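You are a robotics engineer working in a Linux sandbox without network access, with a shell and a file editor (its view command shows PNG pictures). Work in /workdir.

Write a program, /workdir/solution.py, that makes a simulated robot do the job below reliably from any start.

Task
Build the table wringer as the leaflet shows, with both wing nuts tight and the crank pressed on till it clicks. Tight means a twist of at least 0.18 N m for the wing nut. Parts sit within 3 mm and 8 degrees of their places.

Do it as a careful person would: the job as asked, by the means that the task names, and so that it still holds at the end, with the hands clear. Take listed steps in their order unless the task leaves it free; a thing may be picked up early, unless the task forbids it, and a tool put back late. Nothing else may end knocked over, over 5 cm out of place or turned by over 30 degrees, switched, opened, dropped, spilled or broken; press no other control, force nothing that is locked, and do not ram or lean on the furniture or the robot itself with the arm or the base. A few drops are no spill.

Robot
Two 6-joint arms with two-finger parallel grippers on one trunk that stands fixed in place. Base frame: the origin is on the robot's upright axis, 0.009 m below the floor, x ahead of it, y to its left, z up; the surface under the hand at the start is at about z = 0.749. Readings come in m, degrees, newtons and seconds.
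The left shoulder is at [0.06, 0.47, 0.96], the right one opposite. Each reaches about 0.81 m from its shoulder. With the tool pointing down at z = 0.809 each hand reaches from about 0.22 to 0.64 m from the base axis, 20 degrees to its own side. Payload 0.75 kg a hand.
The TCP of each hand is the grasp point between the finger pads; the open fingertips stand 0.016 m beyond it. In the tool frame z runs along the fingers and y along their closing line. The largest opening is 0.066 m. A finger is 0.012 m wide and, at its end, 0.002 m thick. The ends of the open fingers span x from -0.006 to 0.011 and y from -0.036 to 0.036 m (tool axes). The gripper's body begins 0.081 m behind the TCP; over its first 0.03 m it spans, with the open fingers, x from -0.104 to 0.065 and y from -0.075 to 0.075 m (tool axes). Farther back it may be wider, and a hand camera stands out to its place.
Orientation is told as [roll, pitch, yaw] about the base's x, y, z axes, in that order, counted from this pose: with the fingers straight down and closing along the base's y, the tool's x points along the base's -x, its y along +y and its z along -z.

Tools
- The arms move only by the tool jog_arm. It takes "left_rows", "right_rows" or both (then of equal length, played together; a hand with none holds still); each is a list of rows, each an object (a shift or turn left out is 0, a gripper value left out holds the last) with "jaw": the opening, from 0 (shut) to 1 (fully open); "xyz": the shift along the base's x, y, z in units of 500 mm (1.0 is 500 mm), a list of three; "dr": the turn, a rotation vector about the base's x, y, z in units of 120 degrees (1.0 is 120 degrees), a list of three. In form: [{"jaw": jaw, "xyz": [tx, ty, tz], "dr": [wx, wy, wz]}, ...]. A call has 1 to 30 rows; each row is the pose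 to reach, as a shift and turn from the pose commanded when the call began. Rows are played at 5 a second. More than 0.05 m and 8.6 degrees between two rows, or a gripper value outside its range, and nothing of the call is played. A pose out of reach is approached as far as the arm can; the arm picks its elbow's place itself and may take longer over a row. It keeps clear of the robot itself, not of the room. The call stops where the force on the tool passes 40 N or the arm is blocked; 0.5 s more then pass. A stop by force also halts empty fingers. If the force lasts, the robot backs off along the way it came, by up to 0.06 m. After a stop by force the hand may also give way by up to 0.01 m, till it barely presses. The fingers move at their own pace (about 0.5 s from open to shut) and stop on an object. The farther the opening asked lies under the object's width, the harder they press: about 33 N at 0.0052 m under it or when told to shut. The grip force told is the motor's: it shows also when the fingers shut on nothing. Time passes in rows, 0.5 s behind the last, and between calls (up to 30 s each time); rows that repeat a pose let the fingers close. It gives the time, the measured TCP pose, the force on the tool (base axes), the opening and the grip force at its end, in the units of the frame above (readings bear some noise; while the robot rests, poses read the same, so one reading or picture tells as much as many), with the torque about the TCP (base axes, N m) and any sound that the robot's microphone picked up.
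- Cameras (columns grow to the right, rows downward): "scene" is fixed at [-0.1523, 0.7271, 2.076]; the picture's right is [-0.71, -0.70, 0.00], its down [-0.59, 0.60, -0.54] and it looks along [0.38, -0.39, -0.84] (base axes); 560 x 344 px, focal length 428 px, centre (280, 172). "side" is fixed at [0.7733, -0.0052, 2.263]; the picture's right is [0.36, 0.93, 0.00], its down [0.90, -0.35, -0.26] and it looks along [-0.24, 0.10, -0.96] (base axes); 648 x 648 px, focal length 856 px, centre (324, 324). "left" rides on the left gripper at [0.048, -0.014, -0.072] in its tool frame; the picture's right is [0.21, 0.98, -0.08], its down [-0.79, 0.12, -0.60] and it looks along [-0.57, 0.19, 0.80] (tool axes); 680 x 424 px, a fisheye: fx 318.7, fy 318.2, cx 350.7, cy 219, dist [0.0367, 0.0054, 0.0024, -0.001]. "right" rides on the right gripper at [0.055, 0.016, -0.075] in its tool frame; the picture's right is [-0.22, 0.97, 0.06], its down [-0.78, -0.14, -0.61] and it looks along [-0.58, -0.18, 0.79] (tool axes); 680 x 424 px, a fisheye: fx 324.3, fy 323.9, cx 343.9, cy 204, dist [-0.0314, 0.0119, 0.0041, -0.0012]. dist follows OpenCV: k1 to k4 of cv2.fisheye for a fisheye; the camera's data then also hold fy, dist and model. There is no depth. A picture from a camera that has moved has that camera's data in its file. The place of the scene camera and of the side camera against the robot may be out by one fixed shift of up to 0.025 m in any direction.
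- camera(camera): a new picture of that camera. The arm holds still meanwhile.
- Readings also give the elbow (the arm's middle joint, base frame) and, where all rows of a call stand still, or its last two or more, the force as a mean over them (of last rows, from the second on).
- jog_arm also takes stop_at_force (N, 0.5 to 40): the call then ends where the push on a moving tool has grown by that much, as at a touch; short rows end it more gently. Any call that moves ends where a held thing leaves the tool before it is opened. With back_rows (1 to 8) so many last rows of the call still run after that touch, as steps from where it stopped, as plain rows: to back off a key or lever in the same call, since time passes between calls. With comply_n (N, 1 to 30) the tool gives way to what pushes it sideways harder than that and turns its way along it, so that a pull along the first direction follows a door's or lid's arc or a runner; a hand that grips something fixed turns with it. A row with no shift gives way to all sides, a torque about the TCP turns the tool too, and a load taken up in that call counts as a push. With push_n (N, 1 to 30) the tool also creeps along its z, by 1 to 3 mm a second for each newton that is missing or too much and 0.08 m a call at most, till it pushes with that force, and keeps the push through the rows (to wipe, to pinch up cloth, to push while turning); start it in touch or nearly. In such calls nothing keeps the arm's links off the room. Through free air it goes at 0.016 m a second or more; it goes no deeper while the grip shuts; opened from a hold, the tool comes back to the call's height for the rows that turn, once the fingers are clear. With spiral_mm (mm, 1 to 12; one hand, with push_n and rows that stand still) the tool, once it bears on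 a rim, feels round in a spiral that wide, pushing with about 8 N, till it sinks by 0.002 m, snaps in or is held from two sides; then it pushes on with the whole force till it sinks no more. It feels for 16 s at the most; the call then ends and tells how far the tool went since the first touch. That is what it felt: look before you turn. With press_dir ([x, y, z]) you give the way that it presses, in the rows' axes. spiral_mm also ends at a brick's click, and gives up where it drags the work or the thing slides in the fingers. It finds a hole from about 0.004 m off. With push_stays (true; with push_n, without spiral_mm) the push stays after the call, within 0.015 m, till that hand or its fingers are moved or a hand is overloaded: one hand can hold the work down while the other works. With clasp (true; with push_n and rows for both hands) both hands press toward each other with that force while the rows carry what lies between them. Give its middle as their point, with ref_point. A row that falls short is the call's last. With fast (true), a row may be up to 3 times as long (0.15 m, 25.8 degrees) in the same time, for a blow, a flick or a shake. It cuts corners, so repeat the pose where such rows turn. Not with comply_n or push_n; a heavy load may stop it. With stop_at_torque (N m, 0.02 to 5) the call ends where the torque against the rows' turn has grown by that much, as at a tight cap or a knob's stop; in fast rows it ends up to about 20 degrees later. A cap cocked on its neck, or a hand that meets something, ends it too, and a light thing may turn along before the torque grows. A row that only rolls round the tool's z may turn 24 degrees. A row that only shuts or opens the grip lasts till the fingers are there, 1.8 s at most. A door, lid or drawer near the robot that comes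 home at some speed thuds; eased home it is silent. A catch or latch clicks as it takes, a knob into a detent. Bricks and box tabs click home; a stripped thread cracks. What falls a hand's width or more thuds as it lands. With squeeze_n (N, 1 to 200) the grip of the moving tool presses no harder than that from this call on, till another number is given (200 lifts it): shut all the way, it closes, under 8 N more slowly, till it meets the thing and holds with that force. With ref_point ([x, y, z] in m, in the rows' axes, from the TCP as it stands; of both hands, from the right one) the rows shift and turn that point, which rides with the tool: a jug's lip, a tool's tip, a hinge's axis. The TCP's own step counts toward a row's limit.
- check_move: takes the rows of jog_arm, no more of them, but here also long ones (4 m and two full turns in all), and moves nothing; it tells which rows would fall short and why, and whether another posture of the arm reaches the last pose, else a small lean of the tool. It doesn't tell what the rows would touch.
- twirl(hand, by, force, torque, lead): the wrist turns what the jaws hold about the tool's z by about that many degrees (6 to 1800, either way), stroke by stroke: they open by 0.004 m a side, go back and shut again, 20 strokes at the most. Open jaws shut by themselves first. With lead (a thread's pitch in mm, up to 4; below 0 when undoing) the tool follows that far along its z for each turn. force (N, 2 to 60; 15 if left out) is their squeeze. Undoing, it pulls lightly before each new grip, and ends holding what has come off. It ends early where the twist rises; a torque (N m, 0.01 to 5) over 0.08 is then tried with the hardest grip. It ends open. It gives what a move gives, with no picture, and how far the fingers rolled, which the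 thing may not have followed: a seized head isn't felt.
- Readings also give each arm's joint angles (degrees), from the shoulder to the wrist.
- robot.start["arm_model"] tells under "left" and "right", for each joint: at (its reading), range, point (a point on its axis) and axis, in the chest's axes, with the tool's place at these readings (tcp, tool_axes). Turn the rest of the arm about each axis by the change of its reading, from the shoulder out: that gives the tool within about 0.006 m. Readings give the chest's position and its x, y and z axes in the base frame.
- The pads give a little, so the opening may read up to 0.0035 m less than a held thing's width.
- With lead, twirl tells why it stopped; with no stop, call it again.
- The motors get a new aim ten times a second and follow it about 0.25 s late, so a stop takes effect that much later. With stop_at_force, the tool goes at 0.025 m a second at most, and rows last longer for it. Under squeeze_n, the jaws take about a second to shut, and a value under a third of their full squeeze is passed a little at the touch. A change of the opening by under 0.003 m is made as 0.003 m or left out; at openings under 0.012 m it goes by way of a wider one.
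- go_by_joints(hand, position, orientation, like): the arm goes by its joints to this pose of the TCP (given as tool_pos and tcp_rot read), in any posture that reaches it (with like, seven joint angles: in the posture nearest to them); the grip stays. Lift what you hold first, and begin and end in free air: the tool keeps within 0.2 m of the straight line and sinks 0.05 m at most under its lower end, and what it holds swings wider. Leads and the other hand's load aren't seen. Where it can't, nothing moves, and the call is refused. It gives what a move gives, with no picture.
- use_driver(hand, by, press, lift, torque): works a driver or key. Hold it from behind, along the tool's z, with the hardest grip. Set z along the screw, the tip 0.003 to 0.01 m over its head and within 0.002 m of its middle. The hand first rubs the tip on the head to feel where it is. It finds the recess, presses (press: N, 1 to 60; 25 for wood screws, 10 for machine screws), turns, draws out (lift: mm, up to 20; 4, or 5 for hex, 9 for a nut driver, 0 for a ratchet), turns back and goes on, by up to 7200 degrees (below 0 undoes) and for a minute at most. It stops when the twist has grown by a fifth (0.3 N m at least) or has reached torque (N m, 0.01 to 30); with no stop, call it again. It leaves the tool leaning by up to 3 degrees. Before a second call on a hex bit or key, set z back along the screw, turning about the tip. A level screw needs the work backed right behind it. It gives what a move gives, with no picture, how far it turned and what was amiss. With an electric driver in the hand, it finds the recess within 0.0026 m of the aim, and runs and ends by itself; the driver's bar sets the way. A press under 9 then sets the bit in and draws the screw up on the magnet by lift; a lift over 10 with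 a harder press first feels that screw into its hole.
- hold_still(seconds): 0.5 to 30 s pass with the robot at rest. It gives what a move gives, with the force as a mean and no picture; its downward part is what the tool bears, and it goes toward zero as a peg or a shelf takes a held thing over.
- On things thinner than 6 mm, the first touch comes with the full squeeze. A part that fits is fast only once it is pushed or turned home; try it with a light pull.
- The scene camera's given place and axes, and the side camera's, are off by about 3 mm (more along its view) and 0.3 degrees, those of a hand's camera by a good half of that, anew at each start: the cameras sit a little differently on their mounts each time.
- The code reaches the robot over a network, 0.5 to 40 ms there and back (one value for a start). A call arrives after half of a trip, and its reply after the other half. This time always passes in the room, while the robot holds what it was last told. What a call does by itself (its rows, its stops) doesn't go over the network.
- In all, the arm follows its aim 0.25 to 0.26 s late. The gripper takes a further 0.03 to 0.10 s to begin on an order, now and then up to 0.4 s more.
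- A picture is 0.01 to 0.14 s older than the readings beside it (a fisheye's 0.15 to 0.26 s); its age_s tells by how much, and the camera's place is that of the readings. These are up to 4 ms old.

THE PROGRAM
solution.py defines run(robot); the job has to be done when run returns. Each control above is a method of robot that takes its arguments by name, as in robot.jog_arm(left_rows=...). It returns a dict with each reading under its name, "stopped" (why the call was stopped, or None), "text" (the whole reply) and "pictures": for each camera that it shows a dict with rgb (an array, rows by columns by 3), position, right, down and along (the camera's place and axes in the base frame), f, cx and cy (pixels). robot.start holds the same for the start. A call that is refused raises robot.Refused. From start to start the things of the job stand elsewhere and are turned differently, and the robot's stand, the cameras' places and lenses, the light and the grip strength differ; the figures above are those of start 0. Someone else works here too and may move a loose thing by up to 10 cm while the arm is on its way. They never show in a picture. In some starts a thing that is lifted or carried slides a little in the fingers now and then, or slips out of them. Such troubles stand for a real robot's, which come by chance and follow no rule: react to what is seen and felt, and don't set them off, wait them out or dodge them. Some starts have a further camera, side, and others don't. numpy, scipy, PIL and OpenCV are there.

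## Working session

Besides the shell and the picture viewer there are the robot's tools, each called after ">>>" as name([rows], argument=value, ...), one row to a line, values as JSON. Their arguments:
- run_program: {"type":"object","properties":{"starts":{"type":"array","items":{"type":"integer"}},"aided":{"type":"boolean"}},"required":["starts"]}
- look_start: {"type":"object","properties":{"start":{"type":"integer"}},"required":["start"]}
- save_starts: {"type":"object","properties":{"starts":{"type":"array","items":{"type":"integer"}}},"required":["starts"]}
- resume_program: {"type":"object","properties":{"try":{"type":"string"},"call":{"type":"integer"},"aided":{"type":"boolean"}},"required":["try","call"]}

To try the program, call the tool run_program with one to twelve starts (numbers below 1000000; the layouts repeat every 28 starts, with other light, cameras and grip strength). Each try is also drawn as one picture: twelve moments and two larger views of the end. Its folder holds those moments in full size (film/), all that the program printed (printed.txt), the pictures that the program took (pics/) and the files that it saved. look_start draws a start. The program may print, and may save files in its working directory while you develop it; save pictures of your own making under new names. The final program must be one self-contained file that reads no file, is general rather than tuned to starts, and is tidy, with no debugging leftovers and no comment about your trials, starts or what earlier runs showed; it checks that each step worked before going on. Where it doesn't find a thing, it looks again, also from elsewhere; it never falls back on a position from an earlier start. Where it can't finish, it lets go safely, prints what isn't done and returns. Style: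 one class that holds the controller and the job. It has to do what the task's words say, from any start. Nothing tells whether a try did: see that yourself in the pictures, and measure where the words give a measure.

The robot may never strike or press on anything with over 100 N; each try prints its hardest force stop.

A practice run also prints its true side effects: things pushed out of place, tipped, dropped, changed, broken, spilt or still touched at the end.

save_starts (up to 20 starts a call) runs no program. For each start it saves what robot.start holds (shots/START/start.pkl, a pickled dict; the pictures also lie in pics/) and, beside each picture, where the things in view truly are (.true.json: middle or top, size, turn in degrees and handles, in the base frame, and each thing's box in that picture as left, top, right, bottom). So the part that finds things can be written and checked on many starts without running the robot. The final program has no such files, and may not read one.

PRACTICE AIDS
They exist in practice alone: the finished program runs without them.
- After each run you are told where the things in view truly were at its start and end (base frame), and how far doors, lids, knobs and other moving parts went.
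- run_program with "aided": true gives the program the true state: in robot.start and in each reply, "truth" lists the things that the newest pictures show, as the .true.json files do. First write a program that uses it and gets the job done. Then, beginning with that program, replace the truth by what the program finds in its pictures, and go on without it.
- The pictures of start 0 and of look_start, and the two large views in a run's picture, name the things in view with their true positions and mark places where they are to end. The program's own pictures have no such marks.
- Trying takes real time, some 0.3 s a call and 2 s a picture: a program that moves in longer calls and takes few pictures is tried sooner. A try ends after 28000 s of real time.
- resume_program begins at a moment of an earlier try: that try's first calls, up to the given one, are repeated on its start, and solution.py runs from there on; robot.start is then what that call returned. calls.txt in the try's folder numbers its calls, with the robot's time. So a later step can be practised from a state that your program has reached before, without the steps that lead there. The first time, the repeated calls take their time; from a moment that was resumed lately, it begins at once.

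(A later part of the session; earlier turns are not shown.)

```bash
cd /workdir && cat src/k_fasten.py src/m_run.py
```

```text
    # ------------------------------------------------------------ nuts and crank

    def turn(self, arm, nut, grip, *angles, free=False):
        """Rolls the tool clockwise about a nut's axis; gives the twist that it then exerts."""
        self.line(arm, *nut @ rz(-np.array(angles, float)) @ grip, pace=0.07, free=free)
        return -read_tool(self.reply, arm.name)[:3, 2] @ self.reply[arm.name + "_moment"]

    def start_nut(self, arm, seat):
        """Turns a nut, held by the tips of its wings, onto its stud until it bears a pull."""
        lined_up, entry, _ = np.array(STAGES["wing nut"]) * self.scale * MM
        seats = seat @ rz(np.arange(0, 360, 5))
        seat = seats[np.abs(solve(arm, self.frame.pose @ seats @ inv(arm.hold))[:, 5] + 155).argmin()]
        for aside in SIDESTEPS:
            aim = shift(*aside) @ seat
            self.travel(arm, self.frame.pose @ shift(z=lined_up + 0.012) @ aim @ inv(arm.hold))
            base = self.line_up(arm, shift(z=lined_up) @ aim)
            pressed, grip = base @ shift(z=entry - 0.008) @ aim, inv(arm.hold)
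            angles = np.arange(0, 311, 10)
            free = leeway(solve(arm, shift(z=0.012) @ pressed @ rz(-angles) @ grip)) > -3
            most = angles[np.cumprod(free) > 0].max(initial=0)
            if most < 240:
                raise Setback("it sits askew in the fingers")
            self.lower(arm, base, aim, entry + 0.002, entry - 0.008, pace=0.004)
            self.turn(arm, pressed, grip, most / 3, most * 2 / 3, most)
            resting = arm.tool
            self.line(arm, shift(z=0.01) @ resting, pace=0.006, free=False)
            base = self.see_frame(self.check_load(arm))
            self.trace("pulltest %.1f" % (gap(arm.tool, resting)[2] * 1e3), None, arm.load, misfit("wing nut", inv(base) @ arm.load.pose, shift(z=entry) @ seat))
            if gap(arm.load.pose, base @ seat)[2] < entry + 0.001:
                self.line(arm, resting, pace=0.006, free=False)
                return self.leave_at(arm, shift(z=THREAD) @ self.frame.pose @ seat)
        raise Setback("its thread does not catch")

    def tighten(self, nut):
        """Runs a nut down by its boss; where that slips, the fingers' edges drive its wings."""
        arm, opening = self.arms["left"], nut.kind.grips[0].opening
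        seat, grip = seat_of("wing nut", nut.end, self.scale), shift(z=0.0095) @ DOWN @ inv(TIP)
        height = max(gap(nut.pose, self.frame.pose @ seat)[2], 0)
        seat = seat @ rz(solve(arm, self.frame.pose @ seat @ grip)[5])   # its angles are the wrist's
        self.travel(arm, shift(z=height + 0.03) @ self.frame.pose @ seat @ grip, opening)
        view = self.look(arm)
        seat = self.see_frame(view) @ seat
        seat = level(seat, seat[2, 3])
        found = max((track(view, expect(nut.kind.form, seat @ shift(z=height) @ rz(yaw), (1, 1, 2, 0.3, 0.3, 8)),
                           self.bodies(nut), 300) for yaw in range(0, 180, 20)), key=lambda f: f.score)
        self.trace("nut", view, nut, found)
        if found.score < 0.2:
            self.lose(nut)
            raise Setback("it is not on its stud")
        roll, twist = wrap(heading(seat[:3, 0]) - heading(found.pose[:3, 0]) + 150, 180) - 60, 0
        self.turn(arm, seat @ shift(z=height + 0.03), grip, roll, free=True)
        for _ in range(22):
            axis = seat @ shift(z=height)
            self.turn(arm, axis, grip, (arm.joints[5] + roll) / 2, roll, free=True)
            self.settle(arm, axis @ rz(-roll) @ grip, 2, 1)
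            self.set_jaws(arm, 0)
            self.trace("boss w%.1f" % (arm.width * 1e3), None, nut, gap(arm.tool, seat @ rz(-roll) @ grip))
            if not 0.008 <= arm.width < 0.02:
                raise Setback("the fingers missed its boss")
            twist = 0
            while twist < TIGHT and roll < (60 if twist < SNUG else 152):
                roll += 45 if twist < SNUG else 8
                twist = max(twist, self.turn(arm, axis, grip, roll))
                self.trace("twist %.2f" % twist, None, nut, gap(arm.tool, axis @ rz(-roll) @ grip))
            self.set_jaws(arm, opening)
            nut.pose = axis @ rz(90 - roll + 38 * (twist >= TIGHT))
            if twist >= TIGHT:
                break
            roll -= 180 if twist < SNUG else 195
            height = max(height - PITCH / 2, 0)
        self.withdraw(arm, back=0.04)
        if twist < TIGHT:
            raise Setback("it does not get tight")
        return True

    def feel_for_shaft(self, arm, base, seat):
        """Rubs the hub lightly across the shaft's end, this way and that, until it has slid on."""
        def place():
            return gap(inv(base) @ arm.tool @ arm.hold, seat)[:3]

        centre, offset, drag, idle = np.zeros(2), np.zeros(2), 1.0, 0
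        for way in rz(152 * np.arange(45))[:, :2, 0]:
            before, reach = place(), min(0.5 + 0.7 * idle, 3 + 0.1 * idle) * MM
            self.trace("feel %.1f d%.1f" % (reach * 1e3, drag), None, arm.load, gap(inv(base) @ arm.tool @ arm.hold, seat))
            pose = base @ shift(before[0], *(centre + offset + reach * way)) @ seat @ inv(arm.hold)
            force = [-2.5 - 0.12 * idle - 1.5 * (before[0] < 15 * MM), *(min(drag, idle / 2) * way)]
            if before[0] < 8 * MM or idle > 20 or self.push(arm, pose, base[:3, :3] @ force, 6):
                break
            lag, idle = centre + reach * way - place()[1:], idle + 1
            offset, drag = offset + 0.15 * lag, np.clip(drag + 0.15 * lag @ way / MM, 0, 2.5)
            if before[0] - place()[0] > MM and place()[0] < 20 * MM * self.scale:
                centre, offset, idle = centre + min(0.1 + 0.2 * idle, 0.7) * (place()[1:] - centre), offset / 2, 0
        return place()[0] < 8 * MM

    def slip_crank_on(self, arm, seat):
        """Slides the crank's hub onto the shaft as far as it goes before the rollers give way."""
        self.snapped, base = False, self.frame.pose
        lined_up, entry, _ = np.array(STAGES["crank"]) * self.scale * MM
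        self.travel(arm, base @ shift(lined_up, 0, 0.015) @ seat @ inv(arm.hold))
        for _ in range(3):
            for ahead in (22, 16, 12, 8, 4, 0):   # small steps, from which the joints' sag is learnt
                self.line(arm, base @ shift(entry + ahead * MM) @ seat @ inv(arm.hold), pace=0.006, free=ahead > 0)
                if ahead in (22, 12):
                    base = self.see_frame(self.check_load(arm), 2, 0.5)
            if self.feel_for_shaft(arm, base, seat):
                self.check_load(arm)
                way, square = -base[:3, 0], base @ seat
                square[:3, 3] = arm.load.pose[:3, 3] + way * 0.024
                self.shove(arm, square @ inv(arm.hold), way, 10, lambda: self.snapped)
                self.trace("feel pressed", None, arm.load, gap(inv(base) @ arm.tool @ arm.hold, seat))
                depth = gap(inv(base) @ arm.tool @ arm.hold, seat)[0]
                self.set_jaws(arm, arm.width + 0.005)
                self.note(self.robot.hold_still(seconds=2))   # its handle may swing down
                self.shift_rollers(min(depth, 0))
                return self.leave_at(arm, self.frame.pose @ shift(depth) @ seat)
            self.line(arm, shift(*base[:3, 0] * 0.03) @ arm.tool, pace=0.008)
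        raise Setback("it does not go on")

    def press_crank(self, crank):
        """Sees to it that the crank has clicked home, and that the rollers are back in place."""
        error = self.seat_error(crank)
        if norm(error[1:3]) > 0.005:
            self.lose(crank)
            return False
        if not self.snapped:
            start, goal = HUB_END * self.scale * MM + error[0], (125 * self.scale + 62) * MM
            if start > goal:
                self.prod(1, start, goal, 80.5)
            self.clamp_crank(crank)
        if not self.snapped:
            raise Setback("it does not click home")
        self.persist(self.centre_rollers, tries=24)
        return True

    def clamp_crank(self, crank):
        """Squeezes the crank's hub towards the cheek, with the inner finger holding the shaft."""
        arm, paths = self.arms["left"], clamp_paths(self.scale)
        easiest = effort(arm, self.frame.pose @ paths, OPEN, self.surroundings(), 0).max(1).argmin()
        side, path = SIDES[easiest], paths[easiest]
        self.travel(arm, self.frame.pose @ path[0], OPEN)
        base = self.see_frame(self.look(arm))
        for tool in base @ path[1:4]:
            self.line(arm, tool, pace=0.005)
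        if not self.line(arm, *base @ path[4:-1], pace=0.006, free=False):
            self.trace("clamp at", None, crank, gap(inv(base) @ arm.tool, path[-1]))
            self.push(arm, base @ path[-1], base[:3, :3] @ [0, 6 * side, -24])
            self.set_jaws(arm, 0)
            self.trace("clamp shut %.1f" % (arm.width * 1e3), None, crank, gap(inv(base) @ arm.tool, path[-1]))
            self.set_jaws(arm, OPEN)
        self.push(arm, base @ path[-2], np.zeros(3))
        self.line(arm, *base @ path[[3, 0]], pace=0.01)

    def shift_rollers(self, by):
        """The rollers slide along together."""
        for roller in self.named("cream roller") + self.named("grey roller"):
            roller.pose = shift(*self.frame.pose[:3, 0] * by) @ roller.pose

    def centre_rollers(self):
        """Tells whether the rollers sit; if not, pushes the worse one back by its shaft's end."""
        offs = [self.seat_error(self.named(name)[0])[0] for name in ("cream roller", "grey roller")]
        upper = np.abs(offs).argmax()
        if abs(offs[upper]) < 1.8 * MM or abs(np.mean(offs)) < 0.6 * MM:
            return True
        end, left = np.sign(offs[upper]), 0.9 * (offs[upper] - np.mean(offs))
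        x = (HUB_END if end > 0 and not upper else 156) * self.scale * MM
        self.prod(end, x + abs(offs[upper]), x + end * left, 80.5 + 40 * upper)
        self.shift_rollers(0.8 * (left - offs[upper]))
        return False

    def prod(self, end, start, goal, height):
        """Pushes what stands out at an end of the wringer from one x to another, by the fingertips."""
        arm, way = self.arms["left"], np.array([-end, 0, 0])
        tools = rz(90 - 90 * end) @ shift(goal, 0, height * self.scale * MM) @ PRODS
        ahead = shift(*-way * (start - goal))
        ends = self.frame.pose @ np.array([SAME, shift(*-way * 0.016) @ ahead])[:, None] @ tools
        ground = self.surroundings(*self.named("crank") * int(height > 100))
        costs = effort(arm, ends, 0, ground, 0).max(0) - 3 * tools[:, :3, 2] @ way
        if np.isinf(costs.min()):
            raise Setback("no finger can reach its end")
        tool = tools[costs.argmin()]
        self.travel(arm, ends[1, costs.argmin()] @ shift(z=-0.06), OPEN)
        base = self.see_frame(self.look(arm), 2, 0.5)
        self.set_jaws(arm, 0)
        for back in (0.016, 0.01, 0.006, 0.003, 0):
            self.line(arm, base @ ahead @ shift(*-way * back) @ tool, pace=0.006, free=back > 0.004)
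        self.shove(arm, base @ tool, base[:3, :3] @ way, 24)
        self.trace("prod %.1f" % ((start - goal) * 1e3), None, self.frame, gap(inv(base) @ arm.tool, tool))
        clear = base @ ahead @ shift(*-way * 0.008) @ tool
        self.line(arm, clear, clear @ shift(z=-0.06), pace=0.012)


def run(robot):
    WringerJob(robot).build()
```

```bash
cd /workdir && cat src/l_job.py src/g_move.py src/j_handle.py
```

```text
    # ------------------------------------------------------------ the job

    def persist(self, step, *args, tries=12):
        """Repeats a step until it tells that it is done, getting over setbacks on the way."""
        why = "it takes too many attempts"
        for _ in range(tries):
            try:
                if self.frame_astray:
                    self.find_frame_again()
                if step(*args):
                    return
            except (Setback, self.robot.Refused) as setback:
                why = str(setback)
                self.trace("setback", None, None, why)
                self.recover()
        raise Setback(why)

    def clear_away(self, thing):
        leg = self.next_leg(thing)
        if leg.stop is None or norm((leg.stop - thing.pose)[:3, 3]) > 0.012:
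            self.advance(thing, leg)
        return leg.lifts

    def draw_frame_near(self):
        """Slides the frame towards where the left hand can work on it upright, clearing its way."""
        pulls = self.next_pulls()[1]
        self.swept = [self.frame.pose, *(pose for pull in pulls for pose in pull.poses)]
        for thing in self.in_the_way():
            with suppress(Setback):
                self.persist(self.clear_away, thing, tries=4)
        self.swept = []
        if pulls:
            self.pull_frame(pulls[0])
            self.trace("pulled", None, self.frame, gap(self.frame.pose, pulls[0].poses[-1]))
        return not pulls

    def check_seat(self, thing):
        error = self.seat_error(thing)
        for _ in range(4):
            if "roller" in thing.kind.name and abs(error[0]) > 1.3 * MM and error[2] < 3 * MM:
                self.slide_roller(thing, -error[0])
                error = self.seat_error(thing)
        return sits(thing.kind, error)

    def fit_part(self, name, end):
        """Takes a part one step on; tells whether it is then fast in its place."""
        thing = min((thing for thing in self.named(name) if not thing.seated),
                    key=lambda thing: (not thing.placed, thing.failures // 2))
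        thing.end, thing.failures = end, thing.failures + 1
        if not thing.placed:
            self.advance(thing, self.next_leg(thing))
        if thing.placed:
            finish = {"wing nut": self.tighten, "crank": self.press_crank}.get(name, self.check_seat)
            thing.placed = thing.seated = finish(thing)
        thing.failures -= 1
        return thing.seated

    def build(self):
        steps = [("finding the parts", self.map_table), ("placing the frame", self.draw_frame_near),
                 ("measuring the frame", self.study_frame)]
        steps += [(name, self.fit_part, name, end)
                  for name, kind in make_kinds(1.0).items() if name in STAGES for end in SIDES[:kind.count]]
        steps[3:] = sorted(steps[3:], key=lambda step: list(STAGES).index(step[0]))
        try:
            while steps:
                self.trace("step", None, None, steps[0])
                self.persist(*steps[0][1:])
                steps.pop(0)
            print("The wringer is built.")
        except Setback as setback:
            print(f"Stopped at {steps[0][0]}: {setback}. Not done:", ", ".join(step[0] for step in steps))
        with suppress(Setback):
            self.persist(self.park, tries=3)

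    def park(self):
        self.take_turn(None)
        return True


# ---------------------------------------------------------------- the controller and the job

# Poses high over the table: azimuth, radius, tilt and roll, as for the left hand.
OUTLOOKS = [(22, 0.44, 5, 0), (10, 0.22, -15, -25), (-15, 0.24, -15, 0), (-55, 0.36, -12, 25),
            (-50, 0.49, 10, 0), (-25, 0.5, 12, -20), (-5, 0.42, -10, 0)]
PARKED = (5, 0.24, -5, 0)
SIDESTEPS = MM * np.array([(0, 0), (0, 0), (1, 0), (-1, 0), (0, 1), (0, -1), (2, 0), (-2, 0)])
# The pan's way into its pocket: along it, towards the gripped side and up, how far it is tipped,
# and the newtons with which it is pushed along and aside.
PAN_PATH = [(-9, -5, 15, 1, 0, 0), (-9, -5, 6, 1, 0, 0), (-9, 2, 6, 1, 0, 1), (3, 2, 6, 1, 2.3, 0.7),
            (2, 1.5, -2, 0, 2, 0.5), (0, 0, -1, 0, 0, 0)]
SEAT_SLACK = {"pan": (7, 4, 3, 2, 1.5, 2), "crank": (4, 1.5, 1.5, 7, 4, 3)}
MOST_LEAD = 0.056   # with its command farther ahead than this, an arm counts as blocked
SNUG, TIGHT, PITCH = 0.13, 0.42, 1 * MM   # twists in N m: a nut begins to bear, and is surely tight
THREAD = 5.5 * MM   # how high over its seat a loose nut rests
SPOT_CORNERS = np.array([(x, y, 0.003) for x in (-0.012, 0.012) for y in (-0.012, 0.012)])


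class Setback(Exception):
    """A step did not work out."""


class WringerJob:
    def __init__(self, robot):
        self.robot = robot
        self.arms = {name: Record(name=name, bias=np.zeros(11), lens_shift=SAME, tint=None,
                                  sag=np.zeros(6), load=None, command=None) for name in HANDS}
        for hand, arm in self.arms.items():
            arm.mount = inv(read_tool(robot.start, hand)) @ camera_of(robot.start["pictures"][hand])[1]
        self.table, self.scale, self.busy = 0.74, 1.0, None
        self.snapped = self.frame_astray = False
        self.sightings, self.things, self.swept = [], [], []
        self.note(robot.start)

    # ------------------------------------------------------------ moving

    def note(self, reply):
        self.reply = reply
        self.snapped |= any(sound in str(reply.get("heard")) for sound in ("snap", "click"))
        for arm in self.arms.values():
            arm.joints = postures(arm.name, read_tool(reply, arm.name))
            arm.tool = biased(arm.name, arm.bias, arm.joints)
            arm.width = reply[arm.name + "_width"]
        return reply

    def learn_sag(self, arm, travel):
        """Learns how far the joints rest from their command, friction aside."""
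        lag = arm.joints - postures(arm.name, arm.command)
        shown = np.where(np.abs(travel) > 0.13, lag + np.sign(travel) * PLAY,
                         np.clip(arm.sag, lag - PLAY, lag + PLAY))
        arm.sag = np.clip(arm.sag + (0.85 if norm(travel) > 10 else 0.6) * (shown - arm.sag), -4, 4)
        arm.aim = arm.joints

    def reset_command(self, arm, joints):
        """Goes to a posture by an absolute order, after which the commanded pose is known."""
        pose = forward(arm.name, joints)
        turn = Rotation.from_matrix((pose @ DOWN)[:3, :3]).as_euler("xyz", degrees=True)
        side = -OUTWARD[arm.name]
        like = np.insert(joints * [side, 1, 1, side, 1, side], 2, 0)
        self.note(self.robot.go_by_joints(hand=arm.name, position=pose[:3, 3].tolist(),
                                          orientation=turn.tolist(), like=like.tolist()))
        arm.command, arm.aim, arm.sag, arm.in_step = pose, arm.joints, arm.joints - joints, True

    def follow(self, arm, path, opening=None, free=True, **options):
        """Plays postures as rows, leading each joint by its sag and friction.

        free tells that the move ends without touching anything. Gives why it stopped, if it did.
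        """
        orders, mark, before = [], arm.aim, arm.joints
        lead = np.clip(postures(arm.name, arm.command) + arm.sag - arm.aim, -PLAY, PLAY) * 0.7
        for joints in path:
            going = np.abs(joints - mark) > 0.05
            before = np.where(going & ((joints - mark) * lead < 0), mark, before)
            lead = np.where(going, np.sign(joints - mark) * PLAY, lead)
            mark = np.where(going, joints, mark)
            orders.append(forward(arm.name, joints - arm.sag + lead))
        jaw = {} if opening is None else {"jaw": float(np.clip(opening / OPEN, 0, 1))}
        for first in range(0, len(orders), 30):
            poses = [arm.command, *orders[first:first + 30]]
            strides = norm(np.reshape([gap(b, a) for a, b in zip(poses, poses[1:])], (-1, 2, 3)))
            fast = {"fast": True} if (strides > (0.049, 0.148)).any() else {}
            rows = [{"xyz": (step[:3] / 0.5).tolist(), "dr": (np.degrees(step[3:]) / 120).tolist(),
                     **jaw} for step in (gap(pose, arm.command) for pose in poses[1:])]
            self.note(self.robot.jog_arm(**{arm.name + "_rows": rows}, **fast, **options))
            arm.command, arm.aim = poses[-1], path[-1]
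            if self.reply["stopped"]:
                self.lose_step(arm)
                if "left the tool" in self.reply["stopped"]:
                    raise Setback("it has slipped out of the fingers")
                return self.reply["stopped"]
        if free:
            self.learn_sag(arm, arm.joints - before)
        return None

    def lose_step(self, arm):
        """After a stop the robot commands the pose that it has reached."""
        arm.command, arm.aim, arm.in_step = forward(arm.name, arm.joints - arm.sag), arm.joints, False

    def line(self, arm, *poses, pace=0.03, **options):
        """Moves the tool straight from pose to pose."""
        rows = [arm.aim]
        for pose in poses:
            start = biased(arm.name, arm.bias, rows[-1])
            step = gap(pose, start)
            path = solve(arm, np.array([moved(start, t * step) for t in np.linspace(0, 1, 25)]))
            if leeway(path).min() < min(-4, leeway(path[0])):
                raise Setback("it is out of reach")
            rows.extend(paced(arm.name, path, pace))
        return self.follow(arm, rows[1:], **options)

    def settle(self, arm, pose, within=1.0, tries=3):
        """Corrects the tool until it is within some millimetres of a pose, sideways above all."""
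        for _ in range(tries):
            error = gap(pose, arm.tool)
            if norm(error[3:]) < np.radians(0.7 * within):
                error[3:] = 0
            if norm(error * [1, 1, 0.35, 0.03, 0.03, 0.03]) < within * MM:
                return
            goal = solve(arm, moved(arm.tool, error))
            self.follow(arm, paced(arm.name, np.linspace(arm.aim, goal, 3), 0.015))

    def push(self, arm, tools, forces, rows=3):
        """Takes the tool through poses, leading the soft joints so that the fingertips exert forces."""
        path = [arm.aim]
        for joints, force in zip(solve(arm, np.reshape(tools, (-1, 4, 4))), np.reshape(forces, (-1, 3))):
            levers = levers_of(arm.name, joints)
            led = joints + np.degrees(levers @ force / STIFFNESS)
            most = np.degrees(MOST_LEAD / max(norm(levers[0]), 0.49))
            led[0] = np.clip(led[0], arm.joints[0] - most, arm.joints[0] + most)
            path.extend(np.linspace(path[-1], led, 1 + rows + int(np.abs(led - path[-1]).max() / 2))[1:])
        return self.follow(arm, path[1:], free=False)

    def shove(self, arm, goal, way, most, done=lambda: False):
        """Presses along a way towards a pose, ever harder up to most newtons, and then eases off."""
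        levers = levers_of(arm.name, arm.joints)
        give = way @ (levers.T / STIFFNESS @ levers) @ way
        lead, aside, left = 0, np.zeros(3), gap(goal, arm.tool)[:3] @ way
        for _ in range(50):
            if left < 0.6 * MM or lead > min(MOST_LEAD, most * give) or done():
                break
            lead += np.clip(0.8 * left, MM, max(2.5 * give, 2 * MM))
            if self.push(arm, shift(*aside - way * left) @ goal, way * lead / give):
                break
            error = gap(goal, arm.tool)[:3]
            self.trace("prod F%.1f r%.0f/%.0f" % (lead / give, -way @ self.reply["left_ft_force"], norm(np.array(self.reply["left_ft_force"]))), None, self.frame, gap(inv(self.frame.pose) @ arm.tool, inv(self.frame.pose) @ goal))
            lead, left = max(lead - left + error @ way, 0), error @ way
            aside = 0.6 * (aside + error - left * way)
        self.push(arm, arm.tool, way * min(0.15 * lead / give, 5), 5)

    def take_turn(self, arm):
        """Only one arm at a time leaves its parking place."""
        if self.busy is not None and self.busy is not arm:
            self.go_aloft(self.busy, PARKED)
        self.busy = arm

    def travel(self, arm, pose, opening=None):
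        """Moves the tool to a pose by a route that keeps it and its load clear of everything."""
        self.take_turn(arm)
        goal = solve(arm, pose)
        if leeway(goal) < -4:
            raise Setback("it is out of reach")
        carried = finger_points(max(arm.width, opening or 0))
        if arm.load:
            carried = np.vstack([carried, apply(arm.hold, sketch(arm.load.kind.form))])
        route, clear = safest_route(arm, goal, carried, self.ground(arm.load))
        paces = np.array([9, 12, 14, 17, 22, 32, 40 if arm.load else 60]) * MM
        if self.follow(arm, paced(arm.name, route, minimum_filter1d(paces[clear], 5)), opening):
            raise Setback("the arm was stopped on its way")
        if not arm.in_step:
            self.reset_command(arm, postures(arm.name, arm.command))

    def go_aloft(self, arm, outlook):
        azimuth, radius, tilt, roll = outlook
        side = OUTWARD[arm.name]
        pose = polar(arm.name, side * azimuth, radius, 1.08, tilt, side * roll)
        if arm.command is None:
            self.reset_command(arm, solve(arm, pose))
        else:
            self.travel(arm, pose, OPEN)
        self.busy = None if outlook is PARKED else arm

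    # ------------------------------------------------------------ handling

    def set_jaws(self, arm, opening, squeeze=200):
        rows = [{"jaw": float(np.clip(opening / OPEN, 0, 1))}] * (2 if squeeze == 200 else 5)
        self.note(self.robot.jog_arm(**{arm.name + "_rows": rows}, squeeze_n=squeeze))
        if self.reply["stopped"]:
            self.lose_step(arm)

    def withdraw(self, arm, back=0.0, up=0.0):
        """Draws the tool back and up, as far as the arm reaches."""
        away = way_off(arm, arm.tool, self.ground(arm.load))
        goal = raised(arm, solve(arm, shift(*away * back) @ arm.tool), up or 1e-6)
        self.follow(arm, paced(arm.name, np.linspace(arm.aim, goal, 9), 0.02))

    def grasp(self, leg, thing):
        arm, grip, planned = leg.arm, leg.twin @ leg.grip.pose, thing.pose
        wide = min(leg.grip.opening + 0.02, OPEN) if thing.kind.small else OPEN
        away = way_off(arm, thing.pose @ grip, self.ground(thing))
        self.travel(arm, shift(*away * 0.07) @ thing.pose @ grip, wide)
        self.see_lying(self.look(arm), thing, True)
        if norm(gap(thing.pose @ grip, planned @ grip) / [0.02, 0.02, 0.02, 0.3, 0.3, 0.3]) > 1:
            raise Setback("it has moved")
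        self.line(arm, shift(*away * 0.032) @ thing.pose @ grip, pace=0.02, opening=leg.grip.opening)
        self.see_lying(self.look(arm), thing, False)
        self.settle(arm, shift(*away * 0.032) @ thing.pose @ grip, 3, 1)
        if self.line(arm, thing.pose @ grip, pace=0.015, free=False):
            raise Setback("the fingers ran into something")
        error = gap(thing.pose @ grip, arm.tool)[:3]
        if norm(error * [1, 1, 0.7]) > 1.3 * MM:
            self.line(arm, shift(*np.clip(0.8 * error, -2 * MM, 2 * MM)) @ thing.pose @ grip, free=False)
< truncated lines 292-323 >
...lse)
            self.push(arm, shift(*gap(arm.tool @ arm.hold, pose)[:2], -0.002) @ pose @ inv(arm.hold), np.zeros(3))
            settled = shift(*gap(arm.tool @ arm.hold, settled)[:2]) @ settled
            self.trace("slid", None, arm.load, gap(arm.tool @ arm.hold, shift(*way) @ pose))
        arm.load.pose, arm.load.grudges = settled, 0
        self.release(arm)

    def set_aside(self, arm):
        """Puts the load down at a handy place, however it is held."""
        thing = arm.load
        stops, ground = self.stops_for(thing, 4), self.ground(thing)
        poses = stops.poses[:, None] @ thing.kind.twins
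        places = poses[..., :2, 3]
        costs = (effort(arm, shift(z=0.003) @ poses @ inv(arm.hold), arm.width + 0.01, ground) + stops.costs[:, None]
                 + 5 * norm(places - arm.tool[:2, 3]) + 30 * np.maximum(norm(places - SHOULDER[arm.name][:2]) - 0.48, 0)
                 + 4 * (1 - poses[..., 2, :3] @ (arm.tool @ arm.hold)[2, :3]))
        if np.isinf(costs.min(initial=np.inf)):
            raise Setback("there is no room to put it down")
        i, j = np.unravel_index(costs.argmin(), costs.shape)
        self.put_down(arm, poses[i, j], stops.poses[stops.settles[i]], False)

    def let_down(self, arm):
        """Lowers the load onto whatever lies below it, and lets go."""
        thing = arm.load
        thing.pose = arm.tool @ arm.hold
        room = headroom(self.ground(thing), apply(thing.pose, sketch(thing.kind.form)))[0]
        with suppress(Setback):
            self.line(arm, shift(z=-max(room, MM)) @ arm.tool, pace=0.008, free=False)
        self.lose(thing)
        self.release(arm)

    def recover(self):
        """Frees the working hand after a setback: a part that is still held is put down."""
        arm = self.busy
        for rid_of in (self.back_out, self.set_aside, self.set_aside, self.let_down) if arm else ():
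            with suppress(Setback, self.robot.Refused):
                if arm.load and self.note(self.robot.hold_still(seconds=0.5)) and arm.width < 1.2 * MM:
                    self.write_off(arm)
                if not arm.load:
                    self.set_jaws(arm, arm.width + 0.008)
                    return self.withdraw(arm, back=0.04)
                rid_of(arm)
                if not arm.load:
                    return

    def way_left(self, arm):
        """How far the load is from its seat, if it is in line with it; else infinity."""
        name = arm.load.kind.name
        offset = gap(inv(self.frame.pose) @ arm.tool @ arm.hold, seat_of(name, arm.load.end, self.scale))[:3]
        along, *across = np.roll(offset, int(name != "crank"))
        return along if norm(np.array(across)) < 0.02 and along > -0.03 else np.inf

    def back_out(self, arm):
        """Draws a load that is partly in its place straight out; a nut is left on its stud."""
        thing, left = arm.load, self.way_left(arm)
        lined_up, entry, _ = np.array(STAGES[thing.kind.name]) * self.scale * MM
        if thing.kind.name == "wing nut" and left < entry - 0.003:
            self.write_off(arm)
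            self.release(arm)
        elif left < lined_up:
            way_out = self.frame.pose @ short_of(thing.kind.name, inv(self.frame.pose), lined_up - left + 0.005)
            self.line(arm, way_out @ arm.tool, pace=0.01, free=False)

    def write_off(self, arm):
        """The load has left the fingers; over its seat, it may have dropped into place."""
        thing, left = arm.load, self.way_left(arm)
        name, thing.pose, arm.load = thing.kind.name, arm.tool @ arm.hold, None
        if left < STAGES[name][0] * self.scale * MM + 0.02:
            left = {"wing nut": THREAD, "crank": left}.get(name, 0)
            thing.pose = self.frame.pose @ short_of(name, seat_of(name, thing.end, self.scale), left)
            thing.placed = True
        else:
            self.lose(thing)

    def line_up(self, arm, place):
        """Brings the load to a place given in the frame's axes; gives the frame's pose as seen."""
        kind = arm.load.kind
        weights = (0.35, 1.5, 1.5) if kind.name == "crank" else (1, 1, 0.35)
        for last in (False, False, True):
            base = self.see_frame(self.check_load(arm))
            error = misfit(kind.name, inv(base) @ arm.tool @ arm.hold, place)
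            self.trace("lineup", None, arm.load, error)
            if last or norm(error * [*weights, 0.04, 0.04, kind.form.radius + 0.02]) < 2.5 * MM:
                return base
            self.settle(arm, base @ place @ inv(arm.hold), 0.7 if kind.name == "crank" else 1.5, 2)

    def lower(self, arm, base, seat, *heights, pace=0.006):
        """Lowers the load to some heights over its seat; tells by how much it fell short."""
        self.line(arm, *(base @ shift(z=z) @ seat @ inv(arm.hold) for z in heights), pace=pace, free=False)
        error = gap(inv(base) @ arm.tool @ arm.hold, shift(z=heights[-1]) @ seat)
        self.trace("lower %.0f" % (heights[-1] * 1e3), None, arm.load, error)
        return error[2]

    def insert(self, arm, seat):
        """Lowers the load into the frame, trying a little to each side if it lands on top."""
        thing = arm.load
        lined_up, entry, let_go = np.array(STAGES[thing.kind.name]) * self.scale * MM
        self.travel(arm, self.frame.pose @ shift(z=lined_up + 0.012) @ seat @ inv(arm.hold))
        for aside in SIDESTEPS:
            aim = shift(*aside) @ seat
            base = self.line_up(arm, shift(z=lined_up) @ aim)
            if (self.lower(arm, base, aim, entry + 0.003, max(entry - 0.009, let_go)) < 0.005
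                    and self.lower(arm, base, seat, let_go - 0.001, pace=0.012) < 0.006):
                return self.leave_at(arm, self.frame.pose @ seat)
            self.line(arm, base @ shift(z=lined_up) @ seat @ inv(arm.hold), pace=0.015)
        raise Setback("it does not go in")

    def slip_pan_in(self, arm, seat):
        """Dips a corner of the pan into its pocket, slides it against the rim and levels the pan."""
        side = np.sign((seat @ inv(arm.hold))[1, 3])
        self.travel(arm, self.frame.pose @ shift(z=0.03) @ seat @ inv(arm.hold))
        base = self.line_up(arm, shift(z=0.018) @ seat)
        for x, y, z, tip, along, aside in PAN_PATH:
            pose = base @ shift(x * MM, side * y * MM, z * MM) @ rx(-4 * side * tip) @ ry(1.7 * tip) @ seat
            self.push(arm, pose @ inv(arm.hold), base[:3, :2] @ [along, side * aside], 4)
            self.trace("panpath", None, arm.load, gap(inv(base) @ arm.tool @ arm.hold, seat))
        self.leave_at(arm, self.frame.pose @ seat)

    def leave_at(self, arm, pose):
        arm.load.pose, arm.load.placed = pose, True
        self.release(arm)

    def seat_error(self, thing):
        """How far a part is seen to lie from its seat, in the frame's axes."""
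        kind, base, others = thing.kind, self.frame.pose, self.bodies(thing)
        seat, turns = seat_of(kind.name, thing.end, self.scale), turns_at_seat(kind.name)
        ends = 0 if kind.small or kind.name == "crank" else 0.1
        slack = SEAT_SLACK.get(kind.name, (2.5 if kind.small else 4, 1.5, 2.5, 1.5, 1.5, 1.5))
        views, telling, finds = [], [], []

        def about(pose):
            return expect(kind.form, pose, slack, base, pose[:3, 3])

        for end in 2 * SIDES:
            spot = apply(base @ seat, [end * ends, 0, kind.form.centre[2]])
            view = self.inspect(spot, 0.14 if kind.small else 0.17, [thing], views, ["left"])
            view.pose = base @ inv(self.see_frame(view)) @ view.pose
            views.append(view)
            found = max((track(view, about(pose), others, 300 + 900 // len(turns))
                         for pose in thing.pose @ turns), key=lambda found: found.score)
            self.trace("seated", view, thing, found)
            if found.score > (0.13 if thing.seated else 0.2) and found.count > 30 and found.weakest > 0.1:
                telling, finds = [*telling, view], [*finds, found]
                found = max((fit(telling, about(found.pose), others) for found in finds),
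                            key=lambda found: found.score + found.weakest)
                pose = nearest_twin(kind, found.pose, base @ seat)
                error = misfit(kind.name, inv(base) @ pose, seat)
                self.trace("SEAT", None, thing, error)
                if len(finds) > 1 or not ends and sits(kind, error):
                    thing.pose = pose
                    return error
        if not thing.seated:
            self.lose(thing)
        raise Setback("it is not seen at its seat")

    def slide_roller(self, roller, by):
        """Lifts a roller a little and moves it along its axis."""
        seats, efforts = self.seatings(roller, self.frame.pose)
        a, g, t = np.unravel_index(efforts.argmin(), efforts.shape)
        leg = Record(arm=self.arms[HANDS[a]], grip=roller.kind.grips[g], twin=roller.kind.twins[t])
        self.grasp(leg, roller)
        arm, start = leg.arm, leg.arm.tool
        along = shift(*self.frame.pose[:3, 0] * by)
        self.line(arm, shift(z=0.008) @ start, shift(z=0.008) @ along @ start, pace=0.006)
        self.settle(arm, shift(z=0.004) @ along @ start, 1, 3)
        self.line(arm, shift(z=-0.002) @ along @ start, pace=0.006, free=False)
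        roller.pose = along @ roller.pose
        self.release(arm)

    def advance(self, thing, leg):
        """Carries a part over one leg of its way."""
        self.trace("leg", None, thing, leg)
        arm = leg.arm
        thing.grudges = thing.grudges + np.array([[[1.5 * (arm is other and leg.grip is grip)] for grip in thing.kind.grips]
                                                  for other in self.arms.values()])
        self.grasp(leg, thing)
        if not leg.lifts:
            self.line(arm, leg.stop @ inv(arm.hold), pace=0.012, free=False)
            thing.pose = level(arm.tool @ arm.hold, self.table)
            return self.release(arm)
        gripped = arm.joints
        self.withdraw(arm, up=0.045)
        if arm.joints[1] - arm.aim[1] > 3 and payload(gripped) < 1.5 * thing.kind.weight:
            thing.kind.weight = max(1.1 * thing.kind.weight, payload(gripped))
            self.follow(arm, np.linspace(arm.aim, gripped, 5), free=False)
            self.release(arm)
            raise Setback("it is too heavy at that reach")
        if leg.grip.width is None:
            if arm.width < 1.2 * MM:
                raise Setback("the fingers missed it")
            return self.set_aside(arm)
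        self.check_load(arm)
        if leg.stop is not None:
            return self.put_down(arm, leg.stop, leg.settled)
        seats, efforts = self.seatings(thing, self.frame.pose)
        ways_in = {"pan": self.slip_pan_in, "wing nut": self.start_nut, "crank": self.slip_crank_on}
        ways_in.get(thing.kind.name, self.insert)(arm, seats[efforts[leg.choice].argmin()])

    def pull_frame(self, pull):
        """Takes the frame by a post and slides it along, as far as the fingers keep their hold."""
        arm, frame = self.arms["left"], self.frame
        grips = rz(90 - 90 * pull.end) @ np.array([grip.pose for grip in frame.kind.grips])
        opening, poses = frame.kind.grips[0].opening, np.array([frame.pose, *pull.poses[3::3]])
        costs = (effort(arm, poses[:, None] @ grips, opening, self.ground(frame), 0).max(0)
                 + np.minimum(effort(arm, frame.pose @ grips, OPEN, self.ground(), 0.06), 20))
        grip = grips[costs.argmin()]
        self.travel(arm, frame.pose @ grip @ shift(z=-0.1), opening + 0.01)
        seen = self.see_frame(self.look(arm), 5, 2)
        self.line(arm, seen @ grip @ shift(z=-0.08), pace=0.02)
        if self.line(arm, seen @ grip, pace=0.025):
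            raise Setback("the fingers ran into something")
        self.settle(arm, seen @ grip, 2, 1)
        self.set_jaws(arm, 0)
        frame.pose = level(seen, self.table)
        try:
            self.tow(arm, pull.poses[-1])
        finally:
            self.push(arm, arm.tool, np.zeros(3), 4)
            self.set_jaws(arm, opening + 0.015)
            self.withdraw(arm, back=0.1)
        frame.pose = level(self.see_frame(self.look(arm), 8, 3), self.table)

    def tow(self, arm, end_pose):
        """Draws the held post ever harder towards its goal, swaying it where it is hard to move."""
        frame, grip = self.frame, inv(self.frame.pose) @ arm.tool
        post = (grip @ TIP)[:3, 3]
        start, goal = apply(frame.pose, post)[:2], apply(end_pose, post)[:2]
        way = unit(goal - start)
        force, sway, stops = 7 * way, 0.0, 0
        for step in range(12 + int(norm(goal - start) / 0.005)):
            here = apply(frame.pose, post)[:2]
            left, walked = (goal - here) @ way, norm((post - (grip @ TIP)[:3, 3]) * [1, 1, 0.7])
            if left < 0.005 or stops > 5 or walked > 0.007 or arm.width < 0.01:
                return
            target = goal - way * max(left - 0.025, 0)
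            tool = towed(frame.pose, post, here[None] + 0.008 * way, self.scale, 1)[0, 0] @ grip
            tool[:2, 3] += target - (tool @ TIP)[:2, 3]
            levers, outward = levers_of(arm.name, solve(arm, tool)), unit(here - SHOULDER[arm.name][:2])
            lift = np.clip(payload(arm.joints) - 0.7, 0, 9.5 * self.scale ** 3)
            stopped = bool(self.push(arm, tool, [*(force + SIDES[step % 2] * sway * outward), lift]))
            frame.pose = towed(frame.pose, post, (arm.tool @ TIP)[None, :2, 3], self.scale, 1)[0, 0]
            if step % 3 == 2:
                seen = self.see_frame(self.look(arm), 4, 4)
                frame.pose, post = level(seen, self.table), (inv(seen) @ arm.tool @ TIP)[:3, 3]
            lag = np.append(target - (arm.tool @ TIP)[:2, 3], 0)
            more = 0.7 * np.linalg.solve(levers.T / STIFFNESS @ levers, lag)[:2]
            self.trace("pull %.0f F%s sw%.0f l%.0f w%.0f walk%s" % (left * 1e3, force, sway, lift, arm.width * 1e3, 1e3 * (post - (grip @ TIP)[:3, 3])), None, frame, gap(arm.tool, tool))
            force += more * min(1, 6 / norm(more))
            force *= min(1, 26 / norm(force)) * (1 - 0.25 * stopped)
            labouring = abs(arm.aim[0] - arm.joints[0]) > 4.5 and lag[:2] @ way > 0.6 * min(left, 0.025)
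            sway, stops = np.clip(sway + (5 if labouring and not stopped else -4), 0, 26), stops + stopped

    def study_frame(self):
        """Looks at the frame from all round, to calibrate the left arm where it will work."""
        views, anchor = [], self.frame.pose.copy()
        for end in 3 * SIDES:
            spot = apply(anchor, np.array([end * CHEEK, 0, 130]) * self.scale * MM)
            views.append(self.inspect(spot, 0.2, [self.frame], views[-2::-2], ["left"]))
            self.sightings += self.sight(views[-1], self.see_frame(views[-1], 5, 2), anchor)
        self.recalibrate()
        return True
```

```bash
cd /workdir && sed -n 28,66p src/j_handle.py; cat dev/mk dev/rs dev/xr.py dev/ed.py
```

```text
            raise Setback("the fingers ran into something")
        error = gap(thing.pose @ grip, arm.tool)[:3]
        if norm(error * [1, 1, 0.7]) > 1.3 * MM:
            self.line(arm, shift(*np.clip(0.8 * error, -2 * MM, 2 * MM)) @ thing.pose @ grip, free=False)
        self.trace("grasp", None, thing, gap(arm.tool, thing.pose @ grip))
        self.set_jaws(arm, 0, 20 if thing.kind.name == "buffer" else 200)
        arm.load, arm.grip = thing, leg.grip
        aside = (inv(arm.tool) @ thing.pose @ grip)[:3, 3] * [1, 0, 1]
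        arm.hold = shift(*aside) @ inv(leg.grip.pose)

    def check_load(self, arm):
        """Makes sure that the part is still held, and gives the view that shows how."""
        self.trace("width", None, arm.load, [arm.width - arm.grip.width, 0, 0, 0, 0, 0])
        if not -0.008 < arm.width - arm.grip.width < 0.005:
            raise Setback("it is not held as it should be")
        view = self.look(arm)
        self.see_load(arm, view)
        return view

    def release(self, arm):
        self.set_jaws(arm, max(arm.grip.opening, arm.width + 0.008))
        arm.load = None
        self.withdraw(arm, back=0.04)

    def put_down(self, arm, pose, settled, checked=True):
        self.travel(arm, shift(z=0.025) @ pose @ inv(arm.hold))
        if checked:
            self.check_load(arm)
        self.settle(arm, shift(z=0.012) @ pose @ inv(arm.hold), 2, 1)
        self.line(arm, shift(z=-0.002) @ pose @ inv(arm.hold), pace=0.008, free=False)
        if gap(arm.tool @ arm.hold, pose)[2] > 0.002:
            self.line(arm, shift(z=-0.005) @ pose @ inv(arm.hold), free=False)
        self.trace("down", None, arm.load, gap(arm.tool @ arm.hold, pose))
        way = gap(settled, pose)[:2]
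        if norm(way) > 0.05:   # where it is too heavy to carry, it is slid
            self.line(arm, shift(*way, 0.002) @ pose @ inv(arm.hold), pace=0.012, free=False)
            self.push(arm, shift(*gap(arm.tool @ arm.hold, pose)[:2], -0.002) @ pose @ inv(arm.hold), np.zeros(3))
            settled = shift(*gap(arm.tool @ arm.hold, settled)[:2]) @ settled
            self.trace("slid", None, arm.load, gap(arm.tool @ arm.hold, shift(*way) @ pose))
#!/bin/bash
# dev/mk tail.py : builds solution.py from src plus dev tails
cd /workdir; cat src/*.py "$@" > solution.py; python -m py_compile solution.py && python -m pyflakes solution.py 2>/dev/null | head
#!/bin/bash
# dev/rs STEPS TOW run/ck ... : builds a resuming solution
cd /workdir; s=$1; t=$2; shift 2; L=""; for a in "$@"; do f=$(ls runs/${a%%/*}/ck_${a##*/}_*.pkl | head -1); L="$L'/workdir/$f',"; echo $f; done
echo "RESUME=[$L]; STEPS=$s; TOW=$t" > /tmp/rs.py; dev/mk dev/harness.py /tmp/rs.py dev/xr.py
def main(J):
    steps=[(n,e) for n in STAGES for e in SIDES[:J.kinds[n].count] if not any(t.seated and t.end==e for t in J.named(n))][:STEPS]
    if not J.named('pan')[0].seated and not getattr(J,'studied',0) and TOW: J.persist(J.draw_frame_near); J.persist(J.study_frame)
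    for n,e in steps: J.trace('step',None,None,(n,0,n,e)); J.persist(J.fit_part,n,e)
    log('DONE'); J.park()
def sub(f,a,b,n=1):
    f='/workdir/'+(f if '/' in f else 'src/'+f+'.py'); s=open(f).read(); assert s.count(a)>=1,(f,a); open(f,'w').write(s.replace(a,b) if n==0 else s.replace(a,b,n))
def redef(f,name,new):
    import re
    f='/workdir/'+(f if '/' in f else 'src/'+f+'.py'); s=open(f).read()
    m=re.search(r'^( *)def %s\(.*?(?=\n+\1(?:def |class |# ---|[A-Za-z])|\Z)'%name,s,re.S|re.M); assert m,name
    open(f,'w').write(s[:m.start()]+new.strip('\n')+(s[m.end():] or '\n'))
```

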